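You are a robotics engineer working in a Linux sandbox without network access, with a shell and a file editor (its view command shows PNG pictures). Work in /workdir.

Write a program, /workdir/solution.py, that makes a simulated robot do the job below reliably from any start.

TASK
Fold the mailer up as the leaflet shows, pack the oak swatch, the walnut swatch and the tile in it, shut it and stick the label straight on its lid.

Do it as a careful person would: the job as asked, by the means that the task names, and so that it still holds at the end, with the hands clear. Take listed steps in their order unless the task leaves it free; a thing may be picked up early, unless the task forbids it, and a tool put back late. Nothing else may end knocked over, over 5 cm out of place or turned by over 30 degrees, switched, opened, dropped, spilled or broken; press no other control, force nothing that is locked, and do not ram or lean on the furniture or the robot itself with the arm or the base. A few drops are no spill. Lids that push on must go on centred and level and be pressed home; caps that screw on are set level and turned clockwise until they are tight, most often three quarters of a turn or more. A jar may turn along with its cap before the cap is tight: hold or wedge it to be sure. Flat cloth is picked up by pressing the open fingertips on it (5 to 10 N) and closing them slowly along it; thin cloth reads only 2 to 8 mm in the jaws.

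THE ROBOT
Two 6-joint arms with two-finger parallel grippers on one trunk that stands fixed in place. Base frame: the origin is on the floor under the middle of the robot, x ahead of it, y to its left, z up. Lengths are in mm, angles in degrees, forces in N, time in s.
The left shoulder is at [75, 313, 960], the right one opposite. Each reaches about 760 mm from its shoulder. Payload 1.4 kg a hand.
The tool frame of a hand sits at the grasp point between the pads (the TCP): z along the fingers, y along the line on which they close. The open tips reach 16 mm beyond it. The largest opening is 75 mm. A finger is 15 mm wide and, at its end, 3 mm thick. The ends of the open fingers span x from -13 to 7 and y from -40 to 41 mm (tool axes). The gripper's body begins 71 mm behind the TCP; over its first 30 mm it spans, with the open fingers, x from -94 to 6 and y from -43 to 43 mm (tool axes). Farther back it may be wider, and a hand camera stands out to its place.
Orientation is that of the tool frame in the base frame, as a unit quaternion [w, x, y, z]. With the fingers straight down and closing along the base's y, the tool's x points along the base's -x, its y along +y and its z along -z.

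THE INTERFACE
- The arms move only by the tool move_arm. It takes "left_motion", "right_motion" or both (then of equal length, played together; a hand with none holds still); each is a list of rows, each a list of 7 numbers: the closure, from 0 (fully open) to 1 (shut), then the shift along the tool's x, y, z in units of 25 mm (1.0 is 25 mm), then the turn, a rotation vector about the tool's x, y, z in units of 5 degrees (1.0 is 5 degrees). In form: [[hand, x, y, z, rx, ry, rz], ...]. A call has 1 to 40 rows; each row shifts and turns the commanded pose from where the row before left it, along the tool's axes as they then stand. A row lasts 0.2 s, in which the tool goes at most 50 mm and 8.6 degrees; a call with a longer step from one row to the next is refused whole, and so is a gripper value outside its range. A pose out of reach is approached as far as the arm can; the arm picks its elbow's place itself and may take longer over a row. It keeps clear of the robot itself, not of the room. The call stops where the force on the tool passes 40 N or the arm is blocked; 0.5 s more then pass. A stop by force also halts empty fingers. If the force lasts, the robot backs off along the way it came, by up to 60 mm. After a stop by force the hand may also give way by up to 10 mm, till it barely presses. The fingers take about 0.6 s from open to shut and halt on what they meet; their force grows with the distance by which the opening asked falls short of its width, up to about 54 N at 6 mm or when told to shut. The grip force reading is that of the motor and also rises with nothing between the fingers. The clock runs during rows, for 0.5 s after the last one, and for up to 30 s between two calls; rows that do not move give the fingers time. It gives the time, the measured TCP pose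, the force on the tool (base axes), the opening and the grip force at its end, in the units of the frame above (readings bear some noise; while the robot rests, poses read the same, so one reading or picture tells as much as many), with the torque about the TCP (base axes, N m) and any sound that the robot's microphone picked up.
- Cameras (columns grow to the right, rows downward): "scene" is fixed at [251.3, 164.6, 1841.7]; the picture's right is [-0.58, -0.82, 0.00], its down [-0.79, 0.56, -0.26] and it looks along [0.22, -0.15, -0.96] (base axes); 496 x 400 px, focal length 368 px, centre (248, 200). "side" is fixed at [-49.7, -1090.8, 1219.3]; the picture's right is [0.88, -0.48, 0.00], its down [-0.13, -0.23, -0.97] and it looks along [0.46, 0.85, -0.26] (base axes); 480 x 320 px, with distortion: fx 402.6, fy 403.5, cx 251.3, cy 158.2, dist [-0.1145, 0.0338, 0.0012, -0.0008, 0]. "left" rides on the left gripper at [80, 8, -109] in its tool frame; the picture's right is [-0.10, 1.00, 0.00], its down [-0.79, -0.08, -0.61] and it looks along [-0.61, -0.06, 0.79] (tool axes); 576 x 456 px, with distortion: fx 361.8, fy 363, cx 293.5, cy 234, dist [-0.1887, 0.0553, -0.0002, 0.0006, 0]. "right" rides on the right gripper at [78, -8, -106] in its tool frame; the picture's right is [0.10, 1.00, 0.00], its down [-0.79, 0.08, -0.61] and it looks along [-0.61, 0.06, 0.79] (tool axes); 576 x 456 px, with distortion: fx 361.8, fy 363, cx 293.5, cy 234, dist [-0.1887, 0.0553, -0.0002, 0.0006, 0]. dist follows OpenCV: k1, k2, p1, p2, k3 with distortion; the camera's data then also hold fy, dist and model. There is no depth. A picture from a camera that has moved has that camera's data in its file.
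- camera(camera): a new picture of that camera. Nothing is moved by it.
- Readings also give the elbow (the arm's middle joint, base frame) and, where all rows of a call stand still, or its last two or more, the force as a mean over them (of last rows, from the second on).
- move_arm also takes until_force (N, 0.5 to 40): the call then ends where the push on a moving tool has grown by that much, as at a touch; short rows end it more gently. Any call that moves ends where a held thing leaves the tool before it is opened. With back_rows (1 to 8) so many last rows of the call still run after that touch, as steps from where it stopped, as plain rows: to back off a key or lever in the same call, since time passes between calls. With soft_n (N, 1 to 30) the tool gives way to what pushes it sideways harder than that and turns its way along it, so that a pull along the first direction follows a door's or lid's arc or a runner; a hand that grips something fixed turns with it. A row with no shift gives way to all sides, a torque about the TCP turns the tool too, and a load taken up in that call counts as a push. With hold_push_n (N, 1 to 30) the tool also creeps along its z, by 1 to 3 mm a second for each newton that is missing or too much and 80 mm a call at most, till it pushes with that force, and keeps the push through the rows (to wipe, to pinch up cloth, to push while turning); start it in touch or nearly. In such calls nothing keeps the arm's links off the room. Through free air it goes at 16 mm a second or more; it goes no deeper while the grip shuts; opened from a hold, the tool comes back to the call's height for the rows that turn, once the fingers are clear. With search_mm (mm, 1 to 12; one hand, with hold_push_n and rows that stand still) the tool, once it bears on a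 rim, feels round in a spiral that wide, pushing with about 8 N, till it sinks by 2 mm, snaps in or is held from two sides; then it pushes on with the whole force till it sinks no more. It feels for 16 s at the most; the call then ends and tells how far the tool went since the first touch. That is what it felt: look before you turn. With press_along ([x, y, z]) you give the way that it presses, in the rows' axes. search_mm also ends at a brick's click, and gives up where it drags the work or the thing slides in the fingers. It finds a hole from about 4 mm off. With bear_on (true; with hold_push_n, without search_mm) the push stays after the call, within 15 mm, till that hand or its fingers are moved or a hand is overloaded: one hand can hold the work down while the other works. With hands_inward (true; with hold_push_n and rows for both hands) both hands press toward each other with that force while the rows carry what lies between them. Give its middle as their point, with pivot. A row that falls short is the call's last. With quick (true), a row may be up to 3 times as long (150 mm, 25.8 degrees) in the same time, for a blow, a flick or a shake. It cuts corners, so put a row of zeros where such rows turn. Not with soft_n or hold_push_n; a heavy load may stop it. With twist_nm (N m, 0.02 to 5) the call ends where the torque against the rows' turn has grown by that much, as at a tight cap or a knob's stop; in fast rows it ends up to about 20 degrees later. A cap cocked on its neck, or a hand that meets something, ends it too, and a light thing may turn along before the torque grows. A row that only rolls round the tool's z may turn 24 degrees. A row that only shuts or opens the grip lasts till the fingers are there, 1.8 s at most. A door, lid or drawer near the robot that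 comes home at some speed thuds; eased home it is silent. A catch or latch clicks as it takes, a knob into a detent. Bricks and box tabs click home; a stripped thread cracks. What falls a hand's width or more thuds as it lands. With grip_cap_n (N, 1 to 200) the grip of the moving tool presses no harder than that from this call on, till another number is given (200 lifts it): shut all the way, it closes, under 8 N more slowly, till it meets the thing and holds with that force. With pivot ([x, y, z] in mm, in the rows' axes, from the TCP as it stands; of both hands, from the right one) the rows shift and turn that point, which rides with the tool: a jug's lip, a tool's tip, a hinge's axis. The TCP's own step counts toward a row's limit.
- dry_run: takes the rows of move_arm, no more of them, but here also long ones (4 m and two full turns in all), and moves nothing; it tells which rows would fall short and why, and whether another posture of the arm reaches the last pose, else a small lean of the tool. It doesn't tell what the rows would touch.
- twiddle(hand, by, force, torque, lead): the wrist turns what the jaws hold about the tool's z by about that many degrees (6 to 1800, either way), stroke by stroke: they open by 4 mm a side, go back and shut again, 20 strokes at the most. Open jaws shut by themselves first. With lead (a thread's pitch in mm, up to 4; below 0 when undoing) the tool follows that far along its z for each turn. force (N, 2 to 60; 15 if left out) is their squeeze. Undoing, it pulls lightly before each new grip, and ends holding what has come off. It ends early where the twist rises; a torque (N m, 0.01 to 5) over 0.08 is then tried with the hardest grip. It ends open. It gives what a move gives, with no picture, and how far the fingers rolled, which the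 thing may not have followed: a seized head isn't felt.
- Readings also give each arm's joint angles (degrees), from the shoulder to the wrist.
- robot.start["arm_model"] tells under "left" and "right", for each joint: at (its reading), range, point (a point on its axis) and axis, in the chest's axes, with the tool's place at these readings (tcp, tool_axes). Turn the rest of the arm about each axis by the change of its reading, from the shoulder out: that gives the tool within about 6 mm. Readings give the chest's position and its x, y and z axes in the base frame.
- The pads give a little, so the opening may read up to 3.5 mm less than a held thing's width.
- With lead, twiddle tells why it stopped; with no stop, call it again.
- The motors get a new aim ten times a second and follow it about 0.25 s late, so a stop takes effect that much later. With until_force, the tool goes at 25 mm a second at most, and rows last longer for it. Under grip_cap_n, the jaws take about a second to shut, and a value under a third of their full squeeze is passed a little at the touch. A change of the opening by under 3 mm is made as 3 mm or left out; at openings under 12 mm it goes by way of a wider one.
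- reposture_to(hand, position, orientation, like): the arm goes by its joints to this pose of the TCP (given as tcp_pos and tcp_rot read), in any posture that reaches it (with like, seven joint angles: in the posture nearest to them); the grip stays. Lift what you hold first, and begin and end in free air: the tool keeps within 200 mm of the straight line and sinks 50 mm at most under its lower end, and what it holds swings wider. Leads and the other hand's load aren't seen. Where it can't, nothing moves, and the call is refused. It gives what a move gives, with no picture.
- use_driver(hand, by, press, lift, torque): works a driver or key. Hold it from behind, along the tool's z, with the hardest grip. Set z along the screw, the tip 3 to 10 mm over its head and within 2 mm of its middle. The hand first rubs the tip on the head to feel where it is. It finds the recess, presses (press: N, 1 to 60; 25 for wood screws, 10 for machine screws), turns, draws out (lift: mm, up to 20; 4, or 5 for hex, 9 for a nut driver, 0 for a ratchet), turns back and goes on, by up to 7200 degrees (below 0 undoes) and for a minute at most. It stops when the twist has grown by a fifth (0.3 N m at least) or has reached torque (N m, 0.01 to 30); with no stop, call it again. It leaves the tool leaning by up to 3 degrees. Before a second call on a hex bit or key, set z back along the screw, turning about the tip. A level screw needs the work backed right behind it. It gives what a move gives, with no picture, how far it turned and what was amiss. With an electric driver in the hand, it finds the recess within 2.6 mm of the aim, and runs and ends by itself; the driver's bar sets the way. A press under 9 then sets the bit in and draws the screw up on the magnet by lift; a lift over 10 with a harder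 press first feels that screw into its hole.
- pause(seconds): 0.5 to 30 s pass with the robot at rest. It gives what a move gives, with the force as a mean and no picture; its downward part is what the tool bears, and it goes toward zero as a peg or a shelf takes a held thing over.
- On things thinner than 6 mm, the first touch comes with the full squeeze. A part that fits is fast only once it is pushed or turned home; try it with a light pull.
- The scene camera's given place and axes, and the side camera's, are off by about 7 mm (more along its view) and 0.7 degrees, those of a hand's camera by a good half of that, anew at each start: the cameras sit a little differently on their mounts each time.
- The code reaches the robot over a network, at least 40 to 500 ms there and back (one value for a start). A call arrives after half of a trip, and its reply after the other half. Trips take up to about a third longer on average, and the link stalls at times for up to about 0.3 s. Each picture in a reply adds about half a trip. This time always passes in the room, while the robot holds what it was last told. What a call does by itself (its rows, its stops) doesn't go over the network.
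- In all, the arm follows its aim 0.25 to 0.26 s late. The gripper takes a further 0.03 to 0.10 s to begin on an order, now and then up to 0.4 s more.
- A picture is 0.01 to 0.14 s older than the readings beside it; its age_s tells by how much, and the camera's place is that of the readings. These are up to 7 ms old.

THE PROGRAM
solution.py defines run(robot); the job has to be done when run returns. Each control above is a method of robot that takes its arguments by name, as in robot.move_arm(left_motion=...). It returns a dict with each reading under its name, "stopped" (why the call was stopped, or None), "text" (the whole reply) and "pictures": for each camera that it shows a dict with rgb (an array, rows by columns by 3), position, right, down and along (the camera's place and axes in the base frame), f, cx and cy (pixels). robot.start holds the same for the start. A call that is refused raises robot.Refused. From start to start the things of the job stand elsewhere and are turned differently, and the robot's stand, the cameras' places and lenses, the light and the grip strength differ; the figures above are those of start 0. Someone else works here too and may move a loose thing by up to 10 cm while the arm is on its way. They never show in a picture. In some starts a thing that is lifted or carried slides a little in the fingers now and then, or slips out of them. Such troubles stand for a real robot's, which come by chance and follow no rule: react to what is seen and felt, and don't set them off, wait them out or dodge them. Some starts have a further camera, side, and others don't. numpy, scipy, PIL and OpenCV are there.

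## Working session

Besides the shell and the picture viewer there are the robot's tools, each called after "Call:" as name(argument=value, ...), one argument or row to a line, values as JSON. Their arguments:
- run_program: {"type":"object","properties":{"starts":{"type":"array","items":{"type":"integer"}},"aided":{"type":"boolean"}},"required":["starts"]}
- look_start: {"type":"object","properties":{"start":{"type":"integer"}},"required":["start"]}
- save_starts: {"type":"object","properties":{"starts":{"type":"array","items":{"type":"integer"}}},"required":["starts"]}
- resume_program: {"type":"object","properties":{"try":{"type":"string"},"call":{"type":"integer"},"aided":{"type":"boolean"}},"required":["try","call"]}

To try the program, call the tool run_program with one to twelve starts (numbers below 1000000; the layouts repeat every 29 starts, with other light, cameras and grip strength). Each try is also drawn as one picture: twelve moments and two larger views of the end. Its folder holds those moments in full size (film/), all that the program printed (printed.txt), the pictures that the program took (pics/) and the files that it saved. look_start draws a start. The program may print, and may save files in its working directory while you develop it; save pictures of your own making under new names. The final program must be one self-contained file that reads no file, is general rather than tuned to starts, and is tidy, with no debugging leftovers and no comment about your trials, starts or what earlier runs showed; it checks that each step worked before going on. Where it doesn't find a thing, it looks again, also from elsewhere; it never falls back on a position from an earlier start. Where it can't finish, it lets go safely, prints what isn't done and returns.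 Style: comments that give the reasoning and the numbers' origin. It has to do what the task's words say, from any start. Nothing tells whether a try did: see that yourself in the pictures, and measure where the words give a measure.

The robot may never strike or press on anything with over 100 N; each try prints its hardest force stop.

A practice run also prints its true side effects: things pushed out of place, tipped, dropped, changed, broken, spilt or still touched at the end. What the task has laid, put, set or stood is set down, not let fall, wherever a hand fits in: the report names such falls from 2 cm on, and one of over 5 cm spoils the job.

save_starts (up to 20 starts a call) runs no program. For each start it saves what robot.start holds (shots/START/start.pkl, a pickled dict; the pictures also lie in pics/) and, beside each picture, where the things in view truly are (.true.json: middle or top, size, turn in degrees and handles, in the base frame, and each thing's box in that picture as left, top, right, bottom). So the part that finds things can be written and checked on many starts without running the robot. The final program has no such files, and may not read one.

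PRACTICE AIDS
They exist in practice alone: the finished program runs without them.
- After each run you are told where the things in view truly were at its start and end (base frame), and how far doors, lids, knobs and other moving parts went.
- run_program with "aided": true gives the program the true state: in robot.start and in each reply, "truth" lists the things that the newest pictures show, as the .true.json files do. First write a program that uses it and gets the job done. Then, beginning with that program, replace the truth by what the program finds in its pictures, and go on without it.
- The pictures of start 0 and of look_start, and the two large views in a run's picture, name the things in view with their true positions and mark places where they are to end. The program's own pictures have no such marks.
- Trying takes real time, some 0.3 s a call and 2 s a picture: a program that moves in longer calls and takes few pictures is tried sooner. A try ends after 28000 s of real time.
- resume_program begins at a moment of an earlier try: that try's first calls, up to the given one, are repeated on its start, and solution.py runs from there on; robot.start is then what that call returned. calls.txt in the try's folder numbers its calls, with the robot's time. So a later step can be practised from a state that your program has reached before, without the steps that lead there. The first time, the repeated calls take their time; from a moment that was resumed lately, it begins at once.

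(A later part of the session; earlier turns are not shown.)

```bash
cd /workdir && wc -l src/* && cat src/a_geom.py src/b_arm.py src/c_model.py
```

```text
    72 src/a_geom.py
   281 src/b_arm.py
   178 src/c_model.py
   251 src/d_vision.py
   189 src/e_shape.py
   167 src/f_find.py
   109 src/g_a_hands.py
   145 src/g_look.py
   176 src/h_move.py
   188 src/i_fold.py
    43 src/j_pack.py
   126 src/k_shut.py
   107 src/l_label.py
    99 src/m_job.py
   110 src/x_dev.py
  2241 total
from collections import Counter, namedtuple
from copy import copy
from functools import partial

import numpy as np
import cv2
from scipy.optimize import least_squares
from scipy.stats import siegelslopes

# ---------------------------------------------------------------- geometry
# Lengths in mm, angles in degrees, forces in N.

X, Y, Z = np.eye(3)


class Trouble(Exception):
    """A step that could not be done."""


def vec(*numbers):
    return np.array(numbers, float)


def norm(v):
    return float(np.linalg.norm(v))


def unit(v):
    return np.asarray(v, float) / norm(v)


def sin(angle):
    return np.sin(np.radians(angle))


def cos(angle):
    return np.cos(np.radians(angle))


def bearing(v):
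    return float(np.degrees(np.arctan2(v[1], v[0])))


def wrap(angle, period=360):
    return (angle + period / 2) % period - period / 2


def turn(rotvec):
    """Rotation matrix of a rotation vector."""
    return cv2.Rodrigues(np.radians(np.asarray(rotvec, float)))[0]


def rotvec(R):
    """Rotation vector of a matrix (by way of the quaternion, which stays exact for small turns)."""
    v = vec(R[2, 1] - R[1, 2], R[0, 2] - R[2, 0], R[1, 0] - R[0, 1])
    angle = np.arctan2(norm(v), np.trace(R) - 1)
    if angle > 3:
        return np.degrees(cv2.Rodrigues(R)[0].ravel())
    return np.degrees(angle) * v / max(norm(v), 1e-12)


def from_quaternion(q):
    half = np.degrees(np.arctan2(norm(q[1:]), q[0]))
    return turn(2 * half * np.array(q[1:]) / max(norm(q[1:]), 1e-12))


def tool(heading, tilt=0, lean=0):
    """Tool axes, fingers down, with the camera behind and the jaws closing across the heading.

    tilt swings the tips toward the heading, lean swings them to its left (along the jaws)."""
    return turn(Z * heading) @ turn(X * lean) @ turn(-Y * tilt) @ np.diag([-1.0, 1.0, -1.0])


# ---------------------------------------------------------------- the arms

# Link lengths and joint ranges as robot.start["arm_model"] gives them.
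UPPER_ARM, FOREARM, WRIST, HAND, CRANK = 264.0, (245.0, 60.0), 74.0, 166.3, 44.0
JOINT_RANGE = np.array([[-148, 173], [-88, 118], [15, 175], [-88, 88], [2, 178], [-118, 118]], float)
JOINT_STIFFNESS = np.radians([80, 80, 80, 12, 12, 12])    # N m a degree, from push against sag
LOAD_FLEX = 1.3                 # a link's give under a push, against that fitted for its own weight
TIP = vec(0, 0, 16)             # the middle between the fingertips, from the TCP
TIP_HALF = 7.0                  # half a fingertip's width
FULL_OPENING = 75.0

# What the readings are off by, found anew in every run: joint zeros (6), give of the links under
# their weight (6), turn (3) and shift (3) of the shoulder, turn (3) and shift (3) of the camera.
ERROR_USUAL = np.r_[np.zeros(6), 0, .05, .05, .5, .7, 0, 0, -1, 0, 0, 0, 4, np.zeros(6)]
ERROR_SPREAD = np.r_[1, 1, 1, 3, 3, 3, .01, .1, .1, .4, .5, .01, .7, .7, .7, 12, 8, 8, .4, .4, .4, 5, 5, 7]


class Pose:
    """A place for the fingertips, with the jaws' opening and the push and moment they are to exert there."""

    def __init__(self, p, R, opening=0.0, push=(0, 0, 0), moment=(0, 0, 0)):
        self.p, self.R, self.opening = np.array(p, float), R, opening
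        self.push, self.moment = np.array(push, float), np.array(moment, float)

    def but(self, shift=(0, 0, 0), opening=None, push=(0, 0, 0), moment=(0, 0, 0)):
        return Pose(self.p + shift, self.R, self.opening if opening is None else opening, push, moment)

    def back(self, distance, opening=None):
        return self.but(-distance * self.R[:, 2], opening)

    def swung(self, centre, turned):
        """This pose turned about a point by a rotation vector."""
        R = turn(turned)
        return Pose(centre + R @ (self.p - centre), R @ self.R, self.opening)

    def toward(self, other, t):
        p, opening, push, moment = (getattr(self, name) * (1 - t) + getattr(other, name) * t
                                    for name in ("p", "opening", "push", "moment"))
        return Pose(p, self.R @ turn(t * rotvec(self.R.T @ other.R)), opening, push, moment)


class Arm:
    """One arm's kinematics, as read by its motors and as they truly are."""

    def __init__(self, name):
        self.name = name
        self.side = 1 if name == "left" else -1
        self.shoulder = vec(60, 300 * self.side, 960)
        self.error = ERROR_USUAL.copy()
        self.q = None           # joint readings
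        self.aim = None         # TCP pose last commanded
        self.goal = None        # the Pose that this was meant to give
        self.trim = np.zeros(6)  # added to the joints' aim against friction and load
        self.opening = FULL_OPENING

    def home(self):
        """Out of the other arm's and the scene camera's way."""
        return Pose((290, self.side * 360, 930), tool(-self.side * 20, 10))

    def outward(self, p):
        """The heading from the shoulder to p, and how far that is."""
        return bearing(p - self.shoulder), norm((p - self.shoulder)[:2])

    def chain(self, q):
        """TCP, tool axes and each joint's point and axis."""
        s = -self.side
        R, p = np.eye(3), self.shoulder
        links = (vec(20, 0, 0), Z * UPPER_ARM, vec(FOREARM[0], 0, FOREARM[1]), X * WRIST, X * 0,
                 vec(HAND, 0, -CRANK))
        points, axes = [], []
        for axis, angle, link in zip((s * Z, Y, Y, Y, -s * Z, s * X), q - vec(0, 0, 90, 0, 90, 0), links):
            points.append(p)
            axes.append(R @ axis)
            R = R @ turn(axis * angle)
            p = p + R @ link
        return p, R @ np.array([-Z, Y, X]).T, np.array(points), np.array(axes)

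    def joints(self, p, R):
        """Joint angles that put the TCP there, elbow up; None if it is too far."""
        z = R[:, 2]
        centre = p - HAND * z - CRANK * R[:, 0] - self.shoulder
        swing = bearing(centre)
        out, across = vec(cos(swing), sin(swing), 0), vec(-sin(swing), cos(swing), 0)
        link = z - across * (z @ across)
        if norm(link) < 1e-3:
            return None
        link = unit(link)
        wrist = centre - WRIST * link
        reach, fore = vec(wrist @ out - 20, wrist[2]), norm(FOREARM)
        d = norm(reach)
        if not 60 < d < UPPER_ARM + fore - 0.01:
            return None
        at_shoulder = np.degrees(np.arccos((UPPER_ARM ** 2 + d * d - fore ** 2) / (2 * UPPER_ARM * d)))
        at_elbow = np.degrees(np.arccos((UPPER_ARM ** 2 + fore ** 2 - d * d) / (2 * UPPER_ARM * fore)))
        lift = 90 - bearing(reach) - at_shoulder
        elbow = 180 + bearing(FOREARM) - at_elbow
        pitch = wrap(bearing((link @ out, -link[2])) - lift - elbow + 90)
        yaw = bearing((z @ link, z @ across))
        rest = np.cross(across, link)
        roll = bearing((rest @ R[:, 0], np.cross(rest, R[:, 0]) @ z))
        s = -self.side
        return vec(s * swing, lift, elbow, pitch, 90 - s * yaw, s * roll)

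    def weight_torques(self, q):
        """N m on each joint from about a kilogram each at the elbow, the wrist and the hand."""
        p, R, points, axes = self.chain(q)
        masses = ((points[2], 12, 2), (points[3], 10, 3), (p - R @ vec(CRANK, 0, 90), 9, 6))
        torques = np.zeros(6)
        for place, weight, count in masses:
            torques[:count] += (np.cross(place - points, -Z * weight) * axes).sum(1)[:count] / 1000
        return torques

    def truly(self, q, error=None, torques=None):
        """Where the TCP and the tool axes truly are at these readings."""
        e = self.error if error is None else error
        torques = self.weight_torques(q) if torques is None else torques
        p, R = self.chain(q + e[:6] + e[6:12] * torques)[:2]
        tilt, middle = turn(e[12:15]), vec(400, 0, 800)
        return middle + tilt @ (p - middle) + e[15:18], tilt @ R

    def solve(self, pose, spare=1.0):
        """The readings at which the fingertips truly are at the pose; None if out of reach."""
        e = self.error
        tilt, middle = turn(e[12:15]), vec(400, 0, 800)
        q = self.joints(middle + tilt.T @ (pose.p - pose.R @ TIP - e[15:18] - middle), tilt.T @ pose.R)
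        if q is None:
            return None
        q = q - e[:6] - e[6:12] * self.weight_torques(q)
        return q if self.leeway(q) >= spare else None

    @staticmethod
    def leeway(q):
        return float(min((q - JOINT_RANGE[:, 0]).min(), (JOINT_RANGE[:, 1] - q).min()))

    def load_torques(self, q, pose):
        """N m with which the joints exert the pose's push and moment."""
        p, R, points, axes = self.chain(q)
        return (np.cross(axes, p + R @ TIP - points) @ pose.push + axes @ pose.moment) / 1000

    def flex(self, q, pose):
        """Degrees by which the links give under that load, unseen by the motors."""
        return LOAD_FLEX * self.error[6:12] * self.load_torques(q, pose)

    def yielding(self, q, pose):
        """How far the soft joints must be aimed beyond q to exert that load."""
        return self.load_torques(q, pose) / JOINT_STIFFNESS + self.flex(q, pose)

    def at(self):
        """The fingertips' true pose now."""
        p, R = self.truly(self.q - (self.flex(self.q, self.goal) if self.goal else 0))
        return Pose(p + R @ TIP, R, self.opening)


class Body:
    """Both arms: turns poses of the fingertips into rows and keeps track of the readings."""

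    def __init__(self, robot):
        self.robot, self.heard = robot, ""
        self.left, self.right = self.arms = Arm("left"), Arm("right")
        self.read(robot.start)
        for arm in self.arms:
            self.anchor(arm)

    def other(self, arm):
        return self.right if arm is self.left else self.left

    def read(self, reply):
        self.reply = reply
        self.heard += str(reply.get("heard") or "")
        for arm in self.arms:
            arm.read_pose = np.array(reply[arm.name + "_tcp_pos"]), from_quaternion(reply[arm.name + "_tcp_rot"])
            arm.q = np.delete(reply[arm.name + "_joint angles"], 2)
            arm.opening = reply[arm.name + "_opening"]

    @staticmethod
    def anchor(arm):
        """Rows count from the last commanded pose; after a stop that is where the hand stands."""
        opening, arm.goal = arm.goal.opening if arm.goal else arm.opening, None
        arm.aim, arm.goal, arm.trim = arm.read_pose, arm.at().but(opening=opening), np.zeros(6)

    def play(self, tracks, rest=0, **options):
        """Send each arm through its list of (joint aims, opening). True if nothing stopped it."""
        count = max(len(track) for track in tracks.values()) + rest
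        for first in range(0, count, 40):
            motions = {}
            for arm, track in tracks.items():
                rows = motions[arm.name + "_motion"] = []
                for i in range(first, min(first + 40, count)):
                    q, opening = track[min(i, len(track) - 1)]
                    (p0, R0), (p1, R1) = arm.aim, arm.chain(q)[:2]
                    closure = float(np.clip(1 - opening / FULL_OPENING, 0, 1))
                    rows.append([closure, *(R0.T @ (p1 - p0) / 25).tolist(), *(rotvec(R0.T @ R1) / 5).tolist()])
                    arm.aim = p1, R1
            self.read(self.robot.move_arm(**motions, **options))
            short = [arm for arm in tracks
                     if any(arm.name in key and "out of reach" in key for key in self.reply)]
            if self.reply["stopped"] or short:
                for arm in self.arms if self.reply["stopped"] else short:
                    self.anchor(arm)
                return False
        return True

    def track(self, arm, poses, step):
        """Joint aims along straight lines through the poses, at most step mm a row."""
        track, here = [], arm.goal
        q = arm.joints(*arm.aim)
        for goal in poses:
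            count = int(np.ceil(max(1, norm(goal.p - here.p) / step, norm(rotvec(here.R.T @ goal.R)) / 7,
                                    norm(goal.push - here.push) / 5)))
            for i in range(1, count + 1):
                pose = here.toward(goal, i / count)
                aim = arm.solve(pose, spare=0)
                if aim is None:
                    raise Trouble("the %s hand can't reach %s" % (arm.name, np.round(pose.p)))
                aim = aim + arm.yielding(aim, pose) + arm.trim
                track += [(a, pose.opening) for a in self.between(arm, q, aim)]
                q = aim
            here = goal
        arm.goal = here
        return track

    @staticmethod
    def between(arm, q0, q1, step=45, angle=8):
        """Joint aims from q0 to q1, close enough for the limits of a row (50 mm, 8.6 degrees)."""
        count = 1
        while True:
            aims = [q0 + (q1 - q0) * i / count for i in range(count + 1)]
            poses = [arm.chain(q)[:2] for q in aims]
            worst = max(max(norm(b[0] - a[0]) / step, norm(rotvec(a[1].T @ b[1])) / angle)
                        for a, b in zip(poses, poses[1:]))
            if worst <= 1:
                return aims[1:]
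            count = max(count + 1, int(np.ceil(count * worst)))

    def move(self, arm, *poses, step=25, rest=0, **options):
        """Straight lines through the poses."""
        return self.play({arm: self.track(arm, poses, step)}, rest, **options)

    def move_both(self, goals, step=25, rest=0):
        """Straight lines for each arm, in step with each other."""
        tracks = {arm: self.track(arm, poses, step) for arm, poses in goals.items()}
        count = max(map(len, tracks.values()))
        return self.play({arm: [track[i * len(track) // count] for i in range(count)]
                          for arm, track in tracks.items()}, rest)

    def swing(self, arm, *poses, rest=0):
        """Through free air by the joints, which can't run into a joint's limit on the way."""
        q, track = arm.joints(*arm.aim), []
        for pose in poses:
            aim = arm.solve(pose, spare=0)
            if aim is None:
                raise Trouble("the %s hand can't reach %s" % (arm.name, np.round(pose.p)))
            track += [(a, pose.opening) for a in self.between(arm, q, aim)]
            q = aim
        arm.goal, arm.trim = poses[-1], np.zeros(6)
        return self.play({arm: track}, rest)

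    def pause(self, seconds):
        self.read(self.robot.pause(seconds=seconds))

    def settle(self, *arms, within=1.2, rounds=4, only=np.eye(3), most=25):
        """Aim beyond the goal by what friction and load keep the tips short of it; returns what is left.

        Tips that bear on something are only corrected along the given directions."""
        def miss(arm):
            return np.transpose(only) @ (only @ (arm.goal.p - arm.at().p))

        for _ in range(rounds):
            short = {arm: miss(arm) for arm in arms if norm(miss(arm)) > within}
            for arm, way in short.items():
                here = arm.at()
                wanted = arm.solve(Pose(here.p + way * min(1, most / norm(way)), arm.goal.R), spare=-3)
                now = arm.solve(here, spare=-3)
                if wanted is not None and now is not None:
                    trim = arm.trim + wanted - now
                    # At some 4 mm a newton, 35 mm keep the push on whatever blocks the tips under 10 N.
                    arm.trim = trim * min(1, 35 / max(norm(arm.chain(now + trim)[0] - arm.chain(now)[0]), 1))
            if not short or not self.move_both({arm: [arm.goal] for arm in short}, rest=1):
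                break
        return max(norm(miss(arm)) for arm in arms)

# ---------------------------------------------------------------- the mailer
# Its own axes, from the middle of its floor: u to the right as seen from the front wall, v toward
# the lid, w up. The die-cut outline was traced from close pictures of the flat blank.

CARD = 2.6                      # thickness
HALF_LENGTH, HALF_WIDTH, WALL = 93.3, 56.5, 63.2       # between the creases
EAR_HINGE, WING_HINGE, LID_HINGE, TUCK_HINGE = 90.0, 82.0, 119.7, 229.3
SIDE_EDGE, FRONT_EDGE, TUCK_EDGE = 225.0, -119.0, 286.0


def both_halves(right_half):
    return right_half + [(-u, v) for u, v in reversed(right_half)]


def panels():
    """name: (parent, a point of its crease, the flat direction away from that crease, outline)"""
    found = {
        "floor": (None, (0, 0), (0, 1), both_halves([(93.3, -56.5), (93.3, 56.5)])),
        "front": ("floor", (0, -56.5), (0, -1),
                  both_halves([(0.1, -109), (5, -110.3), (8.7, -114), (10, -119), (90, -119), (90, -56.5)])),
        "back": ("floor", (0, 56.5), (0, 1), both_halves([(90, 56.5), (90, 119.7)])),
        "lid": ("back", (0, LID_HINGE), (0, 1), both_halves([(82, LID_HINGE), (82, TUCK_HINGE)])),
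        "tuck": ("lid", (0, TUCK_HINGE), (0, 1),
                 both_halves([(77, TUCK_HINGE), (77, 265), (74, 275), (66, 283), (55, 286)])),
    }
    ear = [(90, 59.5), (142, 59.5), (142, 102), (118, 116), (90, 117.5)]
    for side, s in (("right", 1), ("left", -1)):
        for name, parent, crease, outline in (
                ("front ear", "front", 90, [(u, -v) for u, v in ear]),
                ("back ear", "back", 90, ear),
                ("outer", "floor", 93.3, [(93.3, -57), (156.4, -57), (156.4, 57), (93.3, 57)]),
                ("top", side + " outer", 156.4, [(156.4, -55), (163.1, -55), (163.1, 55), (156.4, 55)]),
                ("inner", side + " top", 163.1,
                 [(163.1, -53.5), (225, -50.5), (225, -39), (227, -39), (227, -19), (225, -19), (225, 19),
                  (227, 19), (227, 39), (225, 39), (225, 50.5), (163.1, 53.5)]),
                ("wing", "lid", 82, [(82, 122), (98, 128), (112, 138), (124, 152), (136, 170), (137, 204),
                                     (82, 223)])):
            found[side + " " + name] = (parent, (s * crease, 0), (s, 0), [(s * u, v) for u, v in outline])
    return found


PANELS = panels()
NAMES = list(PANELS)
CREASES = NAMES[1:]


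def panel_map():
    """Which panel each square millimetre of the flat blank belongs to (-1: none)."""
    grid = np.full((440, 480), -1, np.int16)
    for i, name in enumerate(NAMES):
        corners = np.round((np.array(PANELS[name][3]) + (240, 130)) * 16).astype(np.int32)
        cv2.fillPoly(grid, [corners], i, shift=4)
    return grid


def outline_points(spacing=5):
    """Points along each panel's rim: their panel, flat place and outward direction."""
    owner, places, normals = [], [], []
    for i, name in enumerate(NAMES):
        corners = np.array(PANELS[name][3], float)
        sense = np.sign(cv2.contourArea(corners.astype(np.float32), oriented=True))
        for a, b in zip(corners, np.roll(corners, -1, 0)):
            count = int(round(norm(b - a) / spacing))
            for k in range(count):
                along = unit(b - a)
                owner.append(i)
                places.append([*(a + (b - a) * (k + .5) / count), 0])
                normals.append([sense * along[1], -sense * along[0], 0])
    return np.array(owner), np.array(places), np.array(normals)


PANEL_MAP = panel_map()
RIM_OWNER, RIM_PLACE, RIM_NORMAL = outline_points()
OUTER_RIM = PANEL_MAP[tuple((RIM_PLACE + 6 * RIM_NORMAL + (240.5, 130.5, 0)).astype(int).T[1::-1])] < 0


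class Mailer:
    """Where the mailer lies and how far each crease is folded (0 flat, 90 as in the finished box)."""

    def __init__(self, origin, yaw, angles=None):
        self.origin, self.yaw = np.array(origin, float), float(yaw)     # origin lies on the table top
        self.angles = dict.fromkeys(CREASES, 0.0) | dict(angles or {})
        self.axes = turn(Z * yaw)

    def folded(self, angles):
        return Mailer(self.origin, self.yaw, self.angles | angles)

    def shifted(self, dx, dy, dyaw):
        return Mailer(self.origin + (dx, dy, 0), self.yaw + dyaw, self.angles)

    def toward(self, other, t):
        return Mailer(self.origin + (other.origin - self.origin) * t, self.yaw + (other.yaw - self.yaw) * t,
                      self.angles)

    def nearest(self, place):
        """That place, with its yaw counted the short way round from here."""
        return Mailer(place.origin, self.yaw + wrap(place.yaw - self.yaw), self.angles)

    def point(self, u, v, w=0.0):
        return self.origin + self.axes @ (u, v, w)

    def own(self, p):
        return (p - self.origin) @ self.axes

    def pose(self, place, heading, tilt=0, lean=0, opening=0.0, push=(0, 0, 0)):
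        """A pose in the mailer's axes; heading 0 points from the front wall to the lid, 90 to the left."""
        return Pose(self.point(*place), tool(self.yaw + 90 + heading, tilt, lean), opening, self.axes @ push)

    def frames(self):
        """For each panel, the turn and shift that take its flat middle plane to the room."""
        frames = {"floor": (self.axes, self.origin + Z * CARD / 2)}
        for name in CREASES:
            parent, crease, away, _ = PANELS[name]
            fold, crease = turn(vec(away[1], -away[0], 0) * self.angles[name]), vec(*crease, 0)
            R, t = frames[parent]
            frames[name] = R @ fold, t + R @ (crease - fold @ crease)
        return np.array([frames[n][0] for n in NAMES]), np.array([frames[n][1] for n in NAMES])

    def on(self, name, u, v, w=0.0):
        """Where a point of the flat blank has got to with its panel; w is toward the inside face."""
        R, t = self.frames()
        i = NAMES.index(name)
        return R[i] @ (u, v, w) + t[i]

    def hit(self, eye, rays):
        """The first panel that each ray meets (-1: none) and how far along the ray."""
        first, nearest = np.full(len(rays), -1), np.full(len(rays), np.inf)
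        for i, (R, t) in enumerate(zip(*self.frames())):
            start, way = (eye - t) @ R, rays @ R
            far = -start[2] / np.where(np.abs(way[:, 2]) < 1e-9, 1e-9, way[:, 2])
            cell = np.clip(start[:2] + far[:, None] * way[:, :2] + (240.5, 130.5), 0, (479, 439)).astype(int)
            met = (PANEL_MAP[cell[:, 1], cell[:, 0]] == i) & (far > 0) & (far < nearest)
            first[met], nearest[met] = i, far[met]
        return first, nearest


class Crease:
    """Places and hand poses about one crease. Angles count from the panel's flat position.

    facing (1 or -1) says whether the hand faces along the crease's u or v, or against it."""

    def __init__(self, mailer, name, facing=1):
        parent, point, away, _ = PANELS[name]
        R, t = (each[NAMES.index(parent)] for each in mailer.frames())
        self.origin, self.out, self.up = R @ (*point, 0) + t, R @ (*away, 0), R[:, 2]
        self.along = R @ (abs(away[1]), abs(away[0]), 0)
        self.ahead, self.axis = facing * self.along, np.cross(self.out, self.up)

    def radial(self, angle):
        return cos(angle) * self.out + sin(angle) * self.up

    def flat(self, along, out, up=0.0):
        return self.origin + along * self.along + out * self.out + up * self.up

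    def polar(self, along, radius, angle, inward=0.0):
        return self.flat(along, 0) + radius * self.radial(angle) + inward * self.radial(angle + 90)

    def own(self, p):
        """Along the crease, distance from it and angle about it."""
        along, out, up = (p - self.origin) @ np.array([self.along, self.out, self.up]).T
        return vec(along, np.hypot(out, up), bearing((out, up)))

    def pose(self, p, angle, tilt, opening=0.0, finger=0, push=(0, 0, 0)):
        """Fingers parallel to the panel at that angle, pointing at the crease and tilted ahead.

        At p is the leading corner of the inner fingertip (finger 1), of the outer one (-1) or between them."""
        z = cos(tilt) * -self.radial(angle) + sin(tilt) * self.ahead
        x = cos(tilt) * -self.ahead - sin(tilt) * self.radial(angle)
        to_finger = finger * opening / 2 * self.radial(angle + 90)
        return Pose(p - to_finger - TIP_HALF * np.sign(tilt) * x, np.array([x, np.cross(z, x), z]).T, opening,
                    push, np.cross(to_finger, push))


def flap_depth(name):
    """From a panel's crease to its far edge, without the inner walls' tabs."""
    _, point, away, outline = PANELS[name]
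    return float(((np.array(outline) - point) @ away).max()) - 2 * ("inner" in name)
```

```bash
cd /workdir && cat src/d_vision.py src/e_shape.py
```

```text
# ---------------------------------------------------------------- pictures


class View:
    """A picture with its camera's lens and place."""

    def __init__(self, data):
        self.rgb = np.asarray(data["rgb"])
        self.focal = vec(data["f"], data.get("fy", data["f"]))
        self.centre = vec(data["cx"], data["cy"])
        self.dist = np.array(data.get("dist", np.zeros(5)), float)
        u, _, vt = np.linalg.svd(np.array([data["right"], data["down"], data["along"]], float).T)
        self.eye, self.axes = np.array(data["position"], float), u @ vt
        self.doubt = vec(8, 8, 12, .8, .8, .8)      # of the place and turn of the camera
        soft = cv2.GaussianBlur(self.rgb.astype(np.float32), (0, 0), .7) + 2
        self.light, self.grey = soft.max(2), soft.mean(2)
        # Card is brown and the table blue-grey; this ratio tells them apart in sun and shade alike.
        self.warmth = (soft[..., 0] - soft[..., 2]) / (soft[..., 0] + soft[..., 2])
        self.hidden = np.zeros(self.light.shape, bool)

    def nudged(self, change):
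        other = object.__new__(View)
        other.__dict__.update(self.__dict__, eye=self.eye + change[:3], axes=turn(change[3:6]) @ self.axes)
        return other

    def pixels(self, points):
        """Where points show; NaN behind the camera or far to its side, where the lens model fails."""
        local = (np.asarray(points, float) - self.eye) @ self.axes
        flat = local[..., :2] / np.maximum(local[..., 2:], 1e-6)
        flat[(np.abs(flat) > 1.5).any(-1)] = np.nan
        x, y = flat[..., 0], flat[..., 1]
        k1, k2, p1, p2, k3 = self.dist
        r = x * x + y * y
        bend = 1 + r * (k1 + r * (k2 + r * k3))
        return self.centre + self.focal * np.stack([x * bend + 2 * p1 * x * y + p2 * (r + 2 * x * x),
                                                    y * bend + p1 * (r + 2 * y * y) + 2 * p2 * x * y], -1)

    def rays(self, pixels):
        seen = ((np.asarray(pixels, float) - self.centre) / self.focal).reshape(-1, 1, 2)
        flat = cv2.undistortPointsIter(seen, np.eye(3), self.dist, None, None, (3, 20, 1e-8))[:, 0]
        return np.c_[flat, np.ones(len(flat))] @ self.axes.T

    def on_level(self, pixels, z):
        rays = self.rays(pixels)
        return self.eye + rays * (z - self.eye[2]) / rays[:, 2:]

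    def masked(self, image):
        return np.where(self.hidden, np.nan, image).astype(np.float32)

    def hide(self, balls, margin):
        """Mark what these balls cover."""
        mask, far = self.hidden.astype(np.uint8), (balls[:, :3] - self.eye) @ self.axes[:, 2]
        for pixel, radius in zip(self.pixels(balls[:, :3]), (balls[:, 3] + margin) * self.focal[0] / far):
            if np.isfinite(pixel).all():
                cv2.circle(mask, np.round(pixel).astype(int).tolist(), int(radius) + 1, 1, -1)
        self.hidden = mask > 0

    def hide_black(self):
        """Mark the black hands: broad, dark and without colour."""
        dark = (self.light < .45 * np.percentile(self.light, 75)) & (self.warmth < .14)
        dark = cv2.morphologyEx(dark.astype(np.uint8), cv2.MORPH_OPEN, np.ones((5, 5)))
        self.hidden |= cv2.dilate(dark, np.ones((7, 7))) > 0


def sample(image, pixels):
    """The image between its pixels; NaN outside of it."""
    where = np.nan_to_num(pixels, nan=-9).astype(np.float32)
    shape = where.shape[:-1]
    where = where.reshape(-1, shape[-1], 2)
    if not where.size:
        return np.zeros(shape + image.shape[2:], np.float32)
    values = cv2.remap(image, where[..., 0], where[..., 1], cv2.INTER_LINEAR,
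                       borderMode=cv2.BORDER_CONSTANT, borderValue=(np.nan,) * 3)
    return values.reshape(shape + image.shape[2:])


def rim_points(mailer, chosen, sink):
    """Room places and outward directions of rim points, sink mm off the card's middle plane."""
    R, t = mailer.frames()
    owner = RIM_OWNER[chosen]
    places = RIM_PLACE[chosen] + np.outer(sink, Z)
    return np.einsum("nij,nj->ni", R[owner], places) + t[owner], np.einsum("nij,nj->ni", R[owner], RIM_NORMAL[chosen])


def visible_rim(view, mailer):
    """The rim points that stand out against what is not card: index, sink, pixel and outward direction there."""
    chosen = np.arange(len(RIM_OWNER))
    places, outward = rim_points(mailer, chosen, np.zeros(len(chosen)))
    faces = mailer.frames()[0][RIM_OWNER][:, :, 2]
    to_eye = view.eye - places
    # A cut edge turned toward the camera is dark, and reads as half card; else the near face bounds it.
    sink = np.where((to_eye * outward).sum(1) > 0, 0, np.sign((to_eye * faces).sum(1)) * CARD / 2)
    places = places + faces * sink[:, None]
    pixels = view.pixels(places)
    along = view.pixels(places + np.cross(faces, outward)) - pixels
    normals = along[:, ::-1] * (1, -1) / np.maximum(np.linalg.norm(along, axis=1, keepdims=True), 1e-9)
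    normals *= np.sign(((view.pixels(places + outward) - pixels) * normals).sum(1, keepdims=True))
    size = vec(*view.light.shape[::-1])
    chosen = np.flatnonzero((np.abs(pixels - size / 2) < size / 2 + 40).all(1) & np.isfinite(normals).all(1))
    if not len(chosen):
        return chosen, sink[chosen], pixels[chosen], normals[chosen]
    gap = np.maximum(2.0, 3.0 * view.focal[0] / np.linalg.norm(to_eye[chosen], axis=1))[:, None]
    probes = [pixels[chosen] + k * gap * normals[chosen] for k in (-1, 1, 2)]
    met = mailer.hit(view.eye, view.rays(np.concatenate(probes)))[0].reshape(3, -1)
    chosen = chosen[(met[0] >= 0) & (met[1] < 0) & (met[2] < 0)]
    return chosen, sink[chosen], pixels[chosen], normals[chosen]


def find_steps(image, pixels, normals, reach):
    """How far along each normal the image falls most steeply, and by how much."""
    offsets = np.arange(-reach - 2, reach + 2.01, .5)
    profile = sample(image, pixels[:, None] + normals[:, None] * offsets[:, None])
    fall = (profile[:, :-8] + profile[:, 2:-6] - profile[:, 6:-2] - profile[:, 8:]) / 2
    whole = np.isfinite(fall).all(1)
    fall = np.nan_to_num(fall)
    near = np.abs(np.arange(fall.shape[1]) - fall.argmax(1)[:, None]) < 6
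    weights = np.clip(fall - .7 * fall.max(1, keepdims=True), 0, None) * near
    return (weights * offsets[4:-4]).sum(1) / (weights.sum(1) + 1e-9), np.where(whole, fall.max(1), np.nan)


CARD_WARMTH = 0.3       # above the table's


def card_edges(view, mailer, reach):
    """Rim points matched to the picture, and the share of those in sight that found an edge."""
    chosen, sink, pixels, normals = visible_rim(view, mailer)
    offsets, falls = find_steps(view.masked(view.warmth / CARD_WARMTH), pixels, normals, reach)
    good = np.nan_to_num(falls) > .35
    found = (pixels + offsets[:, None] * normals)[good]
    return (chosen[good], sink[good], found, normals[good]), good.sum() / max(np.isfinite(falls).sum(), 1)


def edge_errors(view, mailer, edges):
    chosen, sink, found, normals = edges
    return np.nan_to_num(((view.pixels(rim_points(mailer, chosen, sink)[0]) - found) * normals).sum(1), nan=30)


def fit_flat(view, mailer):
    """The flat blank's place in one view."""
    for reach in (6, 4, 3, 2):
        edges, _ = card_edges(view, mailer, reach)
        mailer = mailer.shifted(*least_squares(
            lambda x: np.r_[edge_errors(view, mailer.shifted(*x), edges), x / 30], np.zeros(3), loss="cauchy",
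            f_scale=reach / 4).x)
    return mailer


def sight_blank(view, mailer, doubt):
    """Fit a camera's place to the flat blank: the change that puts it right, and how well that is known."""
    _, _, pixels, normals = visible_rim(view, mailer)
    if len(pixels) < 40:
        return None
    # Up to 6 degrees and 20 mm of error shift the picture by some 60 pixels: find that shift first.
    image = view.masked(np.clip(view.warmth / CARD_WARMTH, -.2, 1))
    shifts = np.stack(np.meshgrid(*[np.arange(-66, 67, 3)] * 2), -1).reshape(-1, 1, 2)
    contrast = sample(image, pixels - 5 * normals + shifts) - sample(image, pixels + 5 * normals + shifts)
    dx, dy = shifts[np.nansum(contrast, 1).argmax(), 0]
    change = np.r_[0, 0, 0, np.degrees(view.axes @ (dy, -dx, 0) / view.focal[0])]
    for reach in (14, 10, 7, 5, 3, 3):
        edges, share = card_edges(view.nudged(change), mailer, reach)
        if len(edges[0]) < 40:
            return None
        fit = least_squares(lambda x: np.r_[edge_errors(view.nudged(x), mailer, edges), x / doubt],
                            change, loss="cauchy", f_scale=reach / 5, max_nfev=12)
        change = fit.x
    if share < .6 or np.median(np.abs(fit.fun)) > .7:
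        return None
    return change, np.linalg.inv(fit.jac.T @ fit.jac)


FINGER_CORNERS = np.array([[6.5, -39, 15.5], [6.5, 39, 15.5]])      # topmost in a hand camera's picture


def finger_pixels(light, guesses):
    """The tops of the two open black fingers in a picture that is light around them, or None."""
    found = []
    for guess in guesses:
        left, top = np.round(guess).astype(int) - 32
        patch = cv2.resize(light[top:top + 72, left:left + 64], None, fx=4, fy=4, interpolation=cv2.INTER_CUBIC)
        black, behind = np.percentile(patch, 3), np.median(patch[:32])
        labels = cv2.connectedComponents((patch < (black + behind) / 2).astype(np.uint8))[1]
        if behind < 1.6 * black or not labels[-1].any():
            return None
        rows, columns = np.nonzero(labels == np.bincount(labels[-1][labels[-1] > 0]).argmax())
        if rows.min() < 8:
            return None
        crown = (rows >= rows.min() + 6) & (rows < rows.min() + 12)
        found.append((left, top) + (vec(columns[crown].mean(), rows.min()) + .5) / 4 - .5)
    return np.array(found)


class HandView(View):
    """A picture from a hand, placed by what is known of that arm's errors."""

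    def __init__(self, data, arm):
        super().__init__(data)
        p, R = arm.read_pose
        self.arm, self.q, self.torques = arm, arm.q.copy(), arm.weight_torques(arm.q)
        self.mount = R.T @ (self.eye - p), R.T @ self.axes
        self.eye, self.axes = self.placed(arm.error)
        self.doubt = vec(1.2, 1.2, 1.2, .2, .2, .2)
        self.hide_black()

    def mounted(self, error):
        return self.mount[0] + error[21:24], turn(error[18:21]) @ self.mount[1]

    def placed(self, error, q=None):
        p, R = self.arm.truly(self.q, error, self.torques) if q is None else self.arm.truly(q, error)
        eye, axes = self.mounted(error)
        return p + R @ eye, R @ axes

    def foreseen(self, q):
        """The camera as it will stand at those joint readings."""
        view = self.nudged(np.zeros(6))
        view.eye, view.axes = self.placed(self.arm.error, q)
        return view

    def own_fingers(self, error):
        """The pixels at which the open fingers' corners should show."""
        view = self.nudged(np.zeros(6))
        view.eye, view.axes = self.mounted(error)
        return view.pixels(FINGER_CORNERS)


def calibrate(sightings, fingers, mailer):
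    """Fit both arms' errors and the blank's place to the sightings; returns the blank and the worst miss."""
    arms = list(fingers)
    weights = []
    for view, seen, spread in sightings:
        # The joints' play isn't modelled: it leaves about a millimetre and 0.2 degrees in each sighting.
        weights.append(np.linalg.cholesky(np.linalg.inv(spread + np.diag(view.doubt ** 2))).T)

    def misses(x):
        errors = {arm: x[4 + 24 * i:28 + 24 * i] for i, arm in enumerate(arms)}
        swivel, out = turn(Z * x[3]), []
        for (view, seen, _), weight in zip(sightings, weights):
            eye, axes = view.placed(errors[view.arm])
            eye = mailer.origin + swivel.T @ (eye - mailer.origin - x[:3])
            out.append(weight @ np.r_[eye - seen.eye, rotvec(swivel.T @ axes @ seen.axes.T)])
        for arm, (view, pixels) in fingers.items():
            out += [(errors[arm] - ERROR_USUAL) / ERROR_SPREAD, (view.own_fingers(errors[arm]) - pixels).ravel() / .7]
        return np.concatenate(out + [x[:4] / 100])

    start = np.concatenate([np.zeros(4)] + [arm.error for arm in arms])
    fit = least_squares(misses, start, loss="soft_l1", f_scale=2, x_scale="jac", max_nfev=25)
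    for i, arm in enumerate(arms):
        arm.error = fit.x[4 + 24 * i:28 + 24 * i]
    each = np.linalg.norm(fit.fun[:6 * len(sightings)].reshape(-1, 6), axis=1)
    return Mailer(mailer.origin + fit.x[:3], mailer.yaw + fit.x[3], mailer.angles), each


# ---------------------------------------------------------------- room for the hands

# A finger's sections from its tip up, measured in side views: tool z, its back in x, its thickness.
FINGER = ((16, -8, 3), (3, -18, 6), (-10, -28, 9), (-19, -37, 13), (-28, -47, 19), (-37, -66, 26),
          (-45, -94, 33), (-58, -94, 33))
# The hand as balls (x, y, z, radius) in tool axes: the shut fingers; the body, wrist and camera.
FINGER_BALLS = np.array([(x, side * (y + 1e-6), z, 0) for z, back, thick in FINGER for side in (-1, 1)
                         for x in np.linspace(back, 7, 2 + int((7 - back) / 12))
                         for y in np.linspace(0, thick, 2 + int(thick / 12))])
BODY_BALLS = np.array([(x, y, -72, 12) for x in np.linspace(-84, -4, 6) for y in np.linspace(-42, 42, 6)]
                      + [(-CRANK, 0, z, 31) for z in range(-95, -200, -20)] + [(-80, y, -92, 14) for y in (-16, 16)]
                      + [(x, 0, -120, 5) for x in range(-10, 80, 10)] + [(90, y, -117, 19) for y in (-8, 8)], float)
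ELBOW_BENT = 28     # a straighter arm reads small torques as large forces, and is stopped


def finger_points(opening):
    """Points on both fingers, from the middle between their tips, in tool axes."""
    return FINGER_BALLS[:, :3] - TIP + np.outer(np.sign(FINGER_BALLS[:, 1]), Y) * max(opening, 0) / 2


def arm_balls(arm, q, opening):
    """Fingers, hand, wrist and forearm as balls in the room."""
    read, _, points, axes = arm.chain(q)
    p, R = arm.truly(q)
    points = points + p - read
    motor = [[*(points[4] + arm.side * axes[4] * d), 38] for d in (0, 20, 40, 58)]
    links = [[*(points[3] + (other - points[3]) * t), 40]
             for other, steps in ((points[4], (.5,)), (points[2], (0, .15, .3, .45, .6, .8, 1))) for t in steps]
    return np.vstack([np.c_[p + (finger_points(opening) + TIP) @ R.T, FINGER_BALLS[:, 3]],
                      np.c_[p + BODY_BALLS[:, :3] @ R.T, BODY_BALLS[:, 3]], motor, links])


def whole_arm(arm):
    """The arm as it stands, as balls, with its upper arm."""
    shoulder, elbow = arm.chain(arm.q)[2][1:3]
    return np.vstack([arm_balls(arm, arm.q, arm.opening),
                      [[*(shoulder + (elbow - shoulder) * t), 60] for t in np.linspace(0, 1, 8)]])


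def ball_gap(a, b):
    """The least distance between two sets of balls."""
    square = (a[:, :3] ** 2).sum(1)[:, None] + (b[:, :3] ** 2).sum(1) - 2 * a[:, :3] @ b[:, :3].T
    return float((np.sqrt(np.maximum(square, 0)) - a[:, 3:] - b[:, 3]).min())


class Box:
    def __init__(self, centre, size, axes=np.eye(3)):
        self.centre, self.half, self.axes = np.array(centre, float), np.array(size, float) / 2, axes

    @property
    def yaw(self):
        return bearing(self.axes[:, 0])

    def distance(self, points):
        """From the box's surface; below zero inside."""
        beyond = np.abs((points - self.centre) @ self.axes) - self.half
        return np.linalg.norm(np.maximum(beyond, 0), axis=-1) + np.minimum(beyond.max(-1), 0)

    def gap(self, balls):
        return float((self.distance(balls[:, :3]) - balls[:, 3]).min())


# The beam that the arms stand on, 20 mm larger all round: the robot keeps clear of it by its own readings.
BEAM = Box((30, 0, 803), (280, 920, 104))


class Sheet:
    """One of the mailer's panels where it stands."""

    BEYOND = [cv2.distanceTransform((PANEL_MAP != i).astype(np.uint8), cv2.DIST_L2, 5) for i in range(len(NAMES))]

    def __init__(self, index, axes, shift):
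        self.beyond, self.axes, self.shift = self.BEYOND[index], axes, shift

    def gap(self, balls):
        u, v, w = ((balls[:, :3] - self.shift) @ self.axes + (240.5, 130.5, 0)).T
        column, row = np.clip(u, 0, 479), np.clip(v, 0, 439)
        aside = self.beyond[row.astype(int), column.astype(int)] + np.hypot(u - column, v - row)
        return float((np.hypot(aside, w) - CARD / 2 - balls[:, 3]).min())


def sheets(mailer):
    return {name: Sheet(i, R, t) for i, (name, R, t) in enumerate(zip(NAMES, *mailer.frames()))}


class Room:
    """What the hands have to keep clear of, and ways round it."""

    def __init__(self, body):
        self.body = body
        self.table = None       # a Box
        self.things = {}        # name: Box of the feeder, the leaflet and the samples
        self.mailer = None

    @property
    def top(self):
        return self.table.centre[2] + self.table.half[2]

    @property
    def edge(self):
        return self.table.centre[0] - self.table.half[0]

    def obstacles(self, mailer=None):
        mailer = mailer or self.mailer
        return {"table": self.table} | self.things | (sheets(mailer) if mailer else {})

    def other_balls(self, arm, pose=None):
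        """The other arm as it stands, or as it would at the pose."""
        other = self.body.other(arm)
        q = other.solve(pose, spare=-3) if pose else other.q
        return arm_balls(other, q, (pose or other).opening)

    @staticmethod
    def clearance(arm, q, opening, boxes, other, touching=()):
        """The arm's least distance from anything; its fingers may touch what touching names."""
        balls = arm_balls(arm, q, opening)
        gaps = [BEAM.gap(balls[:-6]) + 15, ball_gap(balls, other) - 5]
        gaps += [box.gap(balls[len(FINGER_BALLS) * (name in touching):]) for name, box in boxes.items()]
        return min(gaps)

    def margin(self, arm, poses, touching=(), beside=None, boxes=None):
        """The least clearance over the poses; a degree of a joint's leeway counts as 4 mm."""
        boxes, other, least = boxes or self.obstacles(), self.other_balls(arm, beside), np.inf
        for pose in poses:
            q = arm.solve(pose, spare=0)
            if q is None:
                return -np.inf
            aim = q + arm.yielding(q, pose)
            least = min(least, 4 * arm.leeway(q), 4 * arm.leeway(aim), min(q[2], aim[2]) - ELBOW_BENT,
                        self.clearance(arm, q, pose.opening, boxes, other, touching))
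            if pose.push.any():
                least = min(least, self.clearance(arm, aim, pose.opening, {}, other))
        return least

    def way_clearance(self, arm, poses, boxes, other, enough):
        """The least clearance on a swing through the poses, leaving out its very ends."""
        q, way = arm.q, []
        for pose in poses:
            aim = arm.solve(pose)
            if aim is None:
                return -np.inf
            way += [(a, pose.opening) for a in self.body.between(arm, q, aim, step=22, angle=10)]
            q = aim
        least = np.inf
        for q, opening in way[:-1]:
            least = min(least, self.clearance(arm, q, max(opening, arm.opening), boxes, other))
            if least < enough:
                break
        return least

    def travel(self, arm, pose, least=3):
        """Swing through free air to the pose, by the first way that is well clear or else the clearest."""
        boxes, other, here = self.obstacles(), self.other_balls(arm), arm.at().but(opening=arm.goal.opening)

        def raised(end, height):
            """Above that end of the way; drawn in toward the shoulder where it would be out of reach."""
            inward = unit((arm.shoulder - end.p) * (1, 1, 0))
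            for drawn in (0, 20, 40, 70):
                over = end.but(Z * max(height - end.p[2], 0) + inward * drawn)
                if arm.solve(over) is not None:
                    break
            return over

        ways = [[pose]]
        for height in self.top + vec(70, 120, 170, 230):
            ways += [[raised(here, height), raised(pose, height), pose]]
        rest = arm.home().but(opening=pose.opening)
        for height in self.top + vec(120, 200):
            ways += [[raised(here, height), rest, raised(pose, height), pose]]
        best, chosen = least, None
        for way in ways:
            clearance = self.way_clearance(arm, way, boxes, other, best)
            if clearance > best + 2 * bool(chosen):
                best, chosen = clearance, way
            if best >= least + 19:
                break
        if not chosen:
            raise Trouble("no free way for the %s hand" % arm.name)
        if not self.body.swing(arm, *chosen, rest=1):
            raise Trouble("the %s hand met something on its way" % arm.name)


def bearing_on(point, R, way, opening=0.0, force=0.0):
    """The pose in which the fingertips' foremost corner along that way is at the point and pushes."""
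    corners = finger_points(opening)[FINGER_BALLS[:, 2] == TIP[2]] @ R.T
    ahead = corners @ way
    corner = corners[ahead > ahead.max() - .3].mean(0)
    return Pose(point - corner, R, opening, force * way, np.cross(corner, force * way))
```

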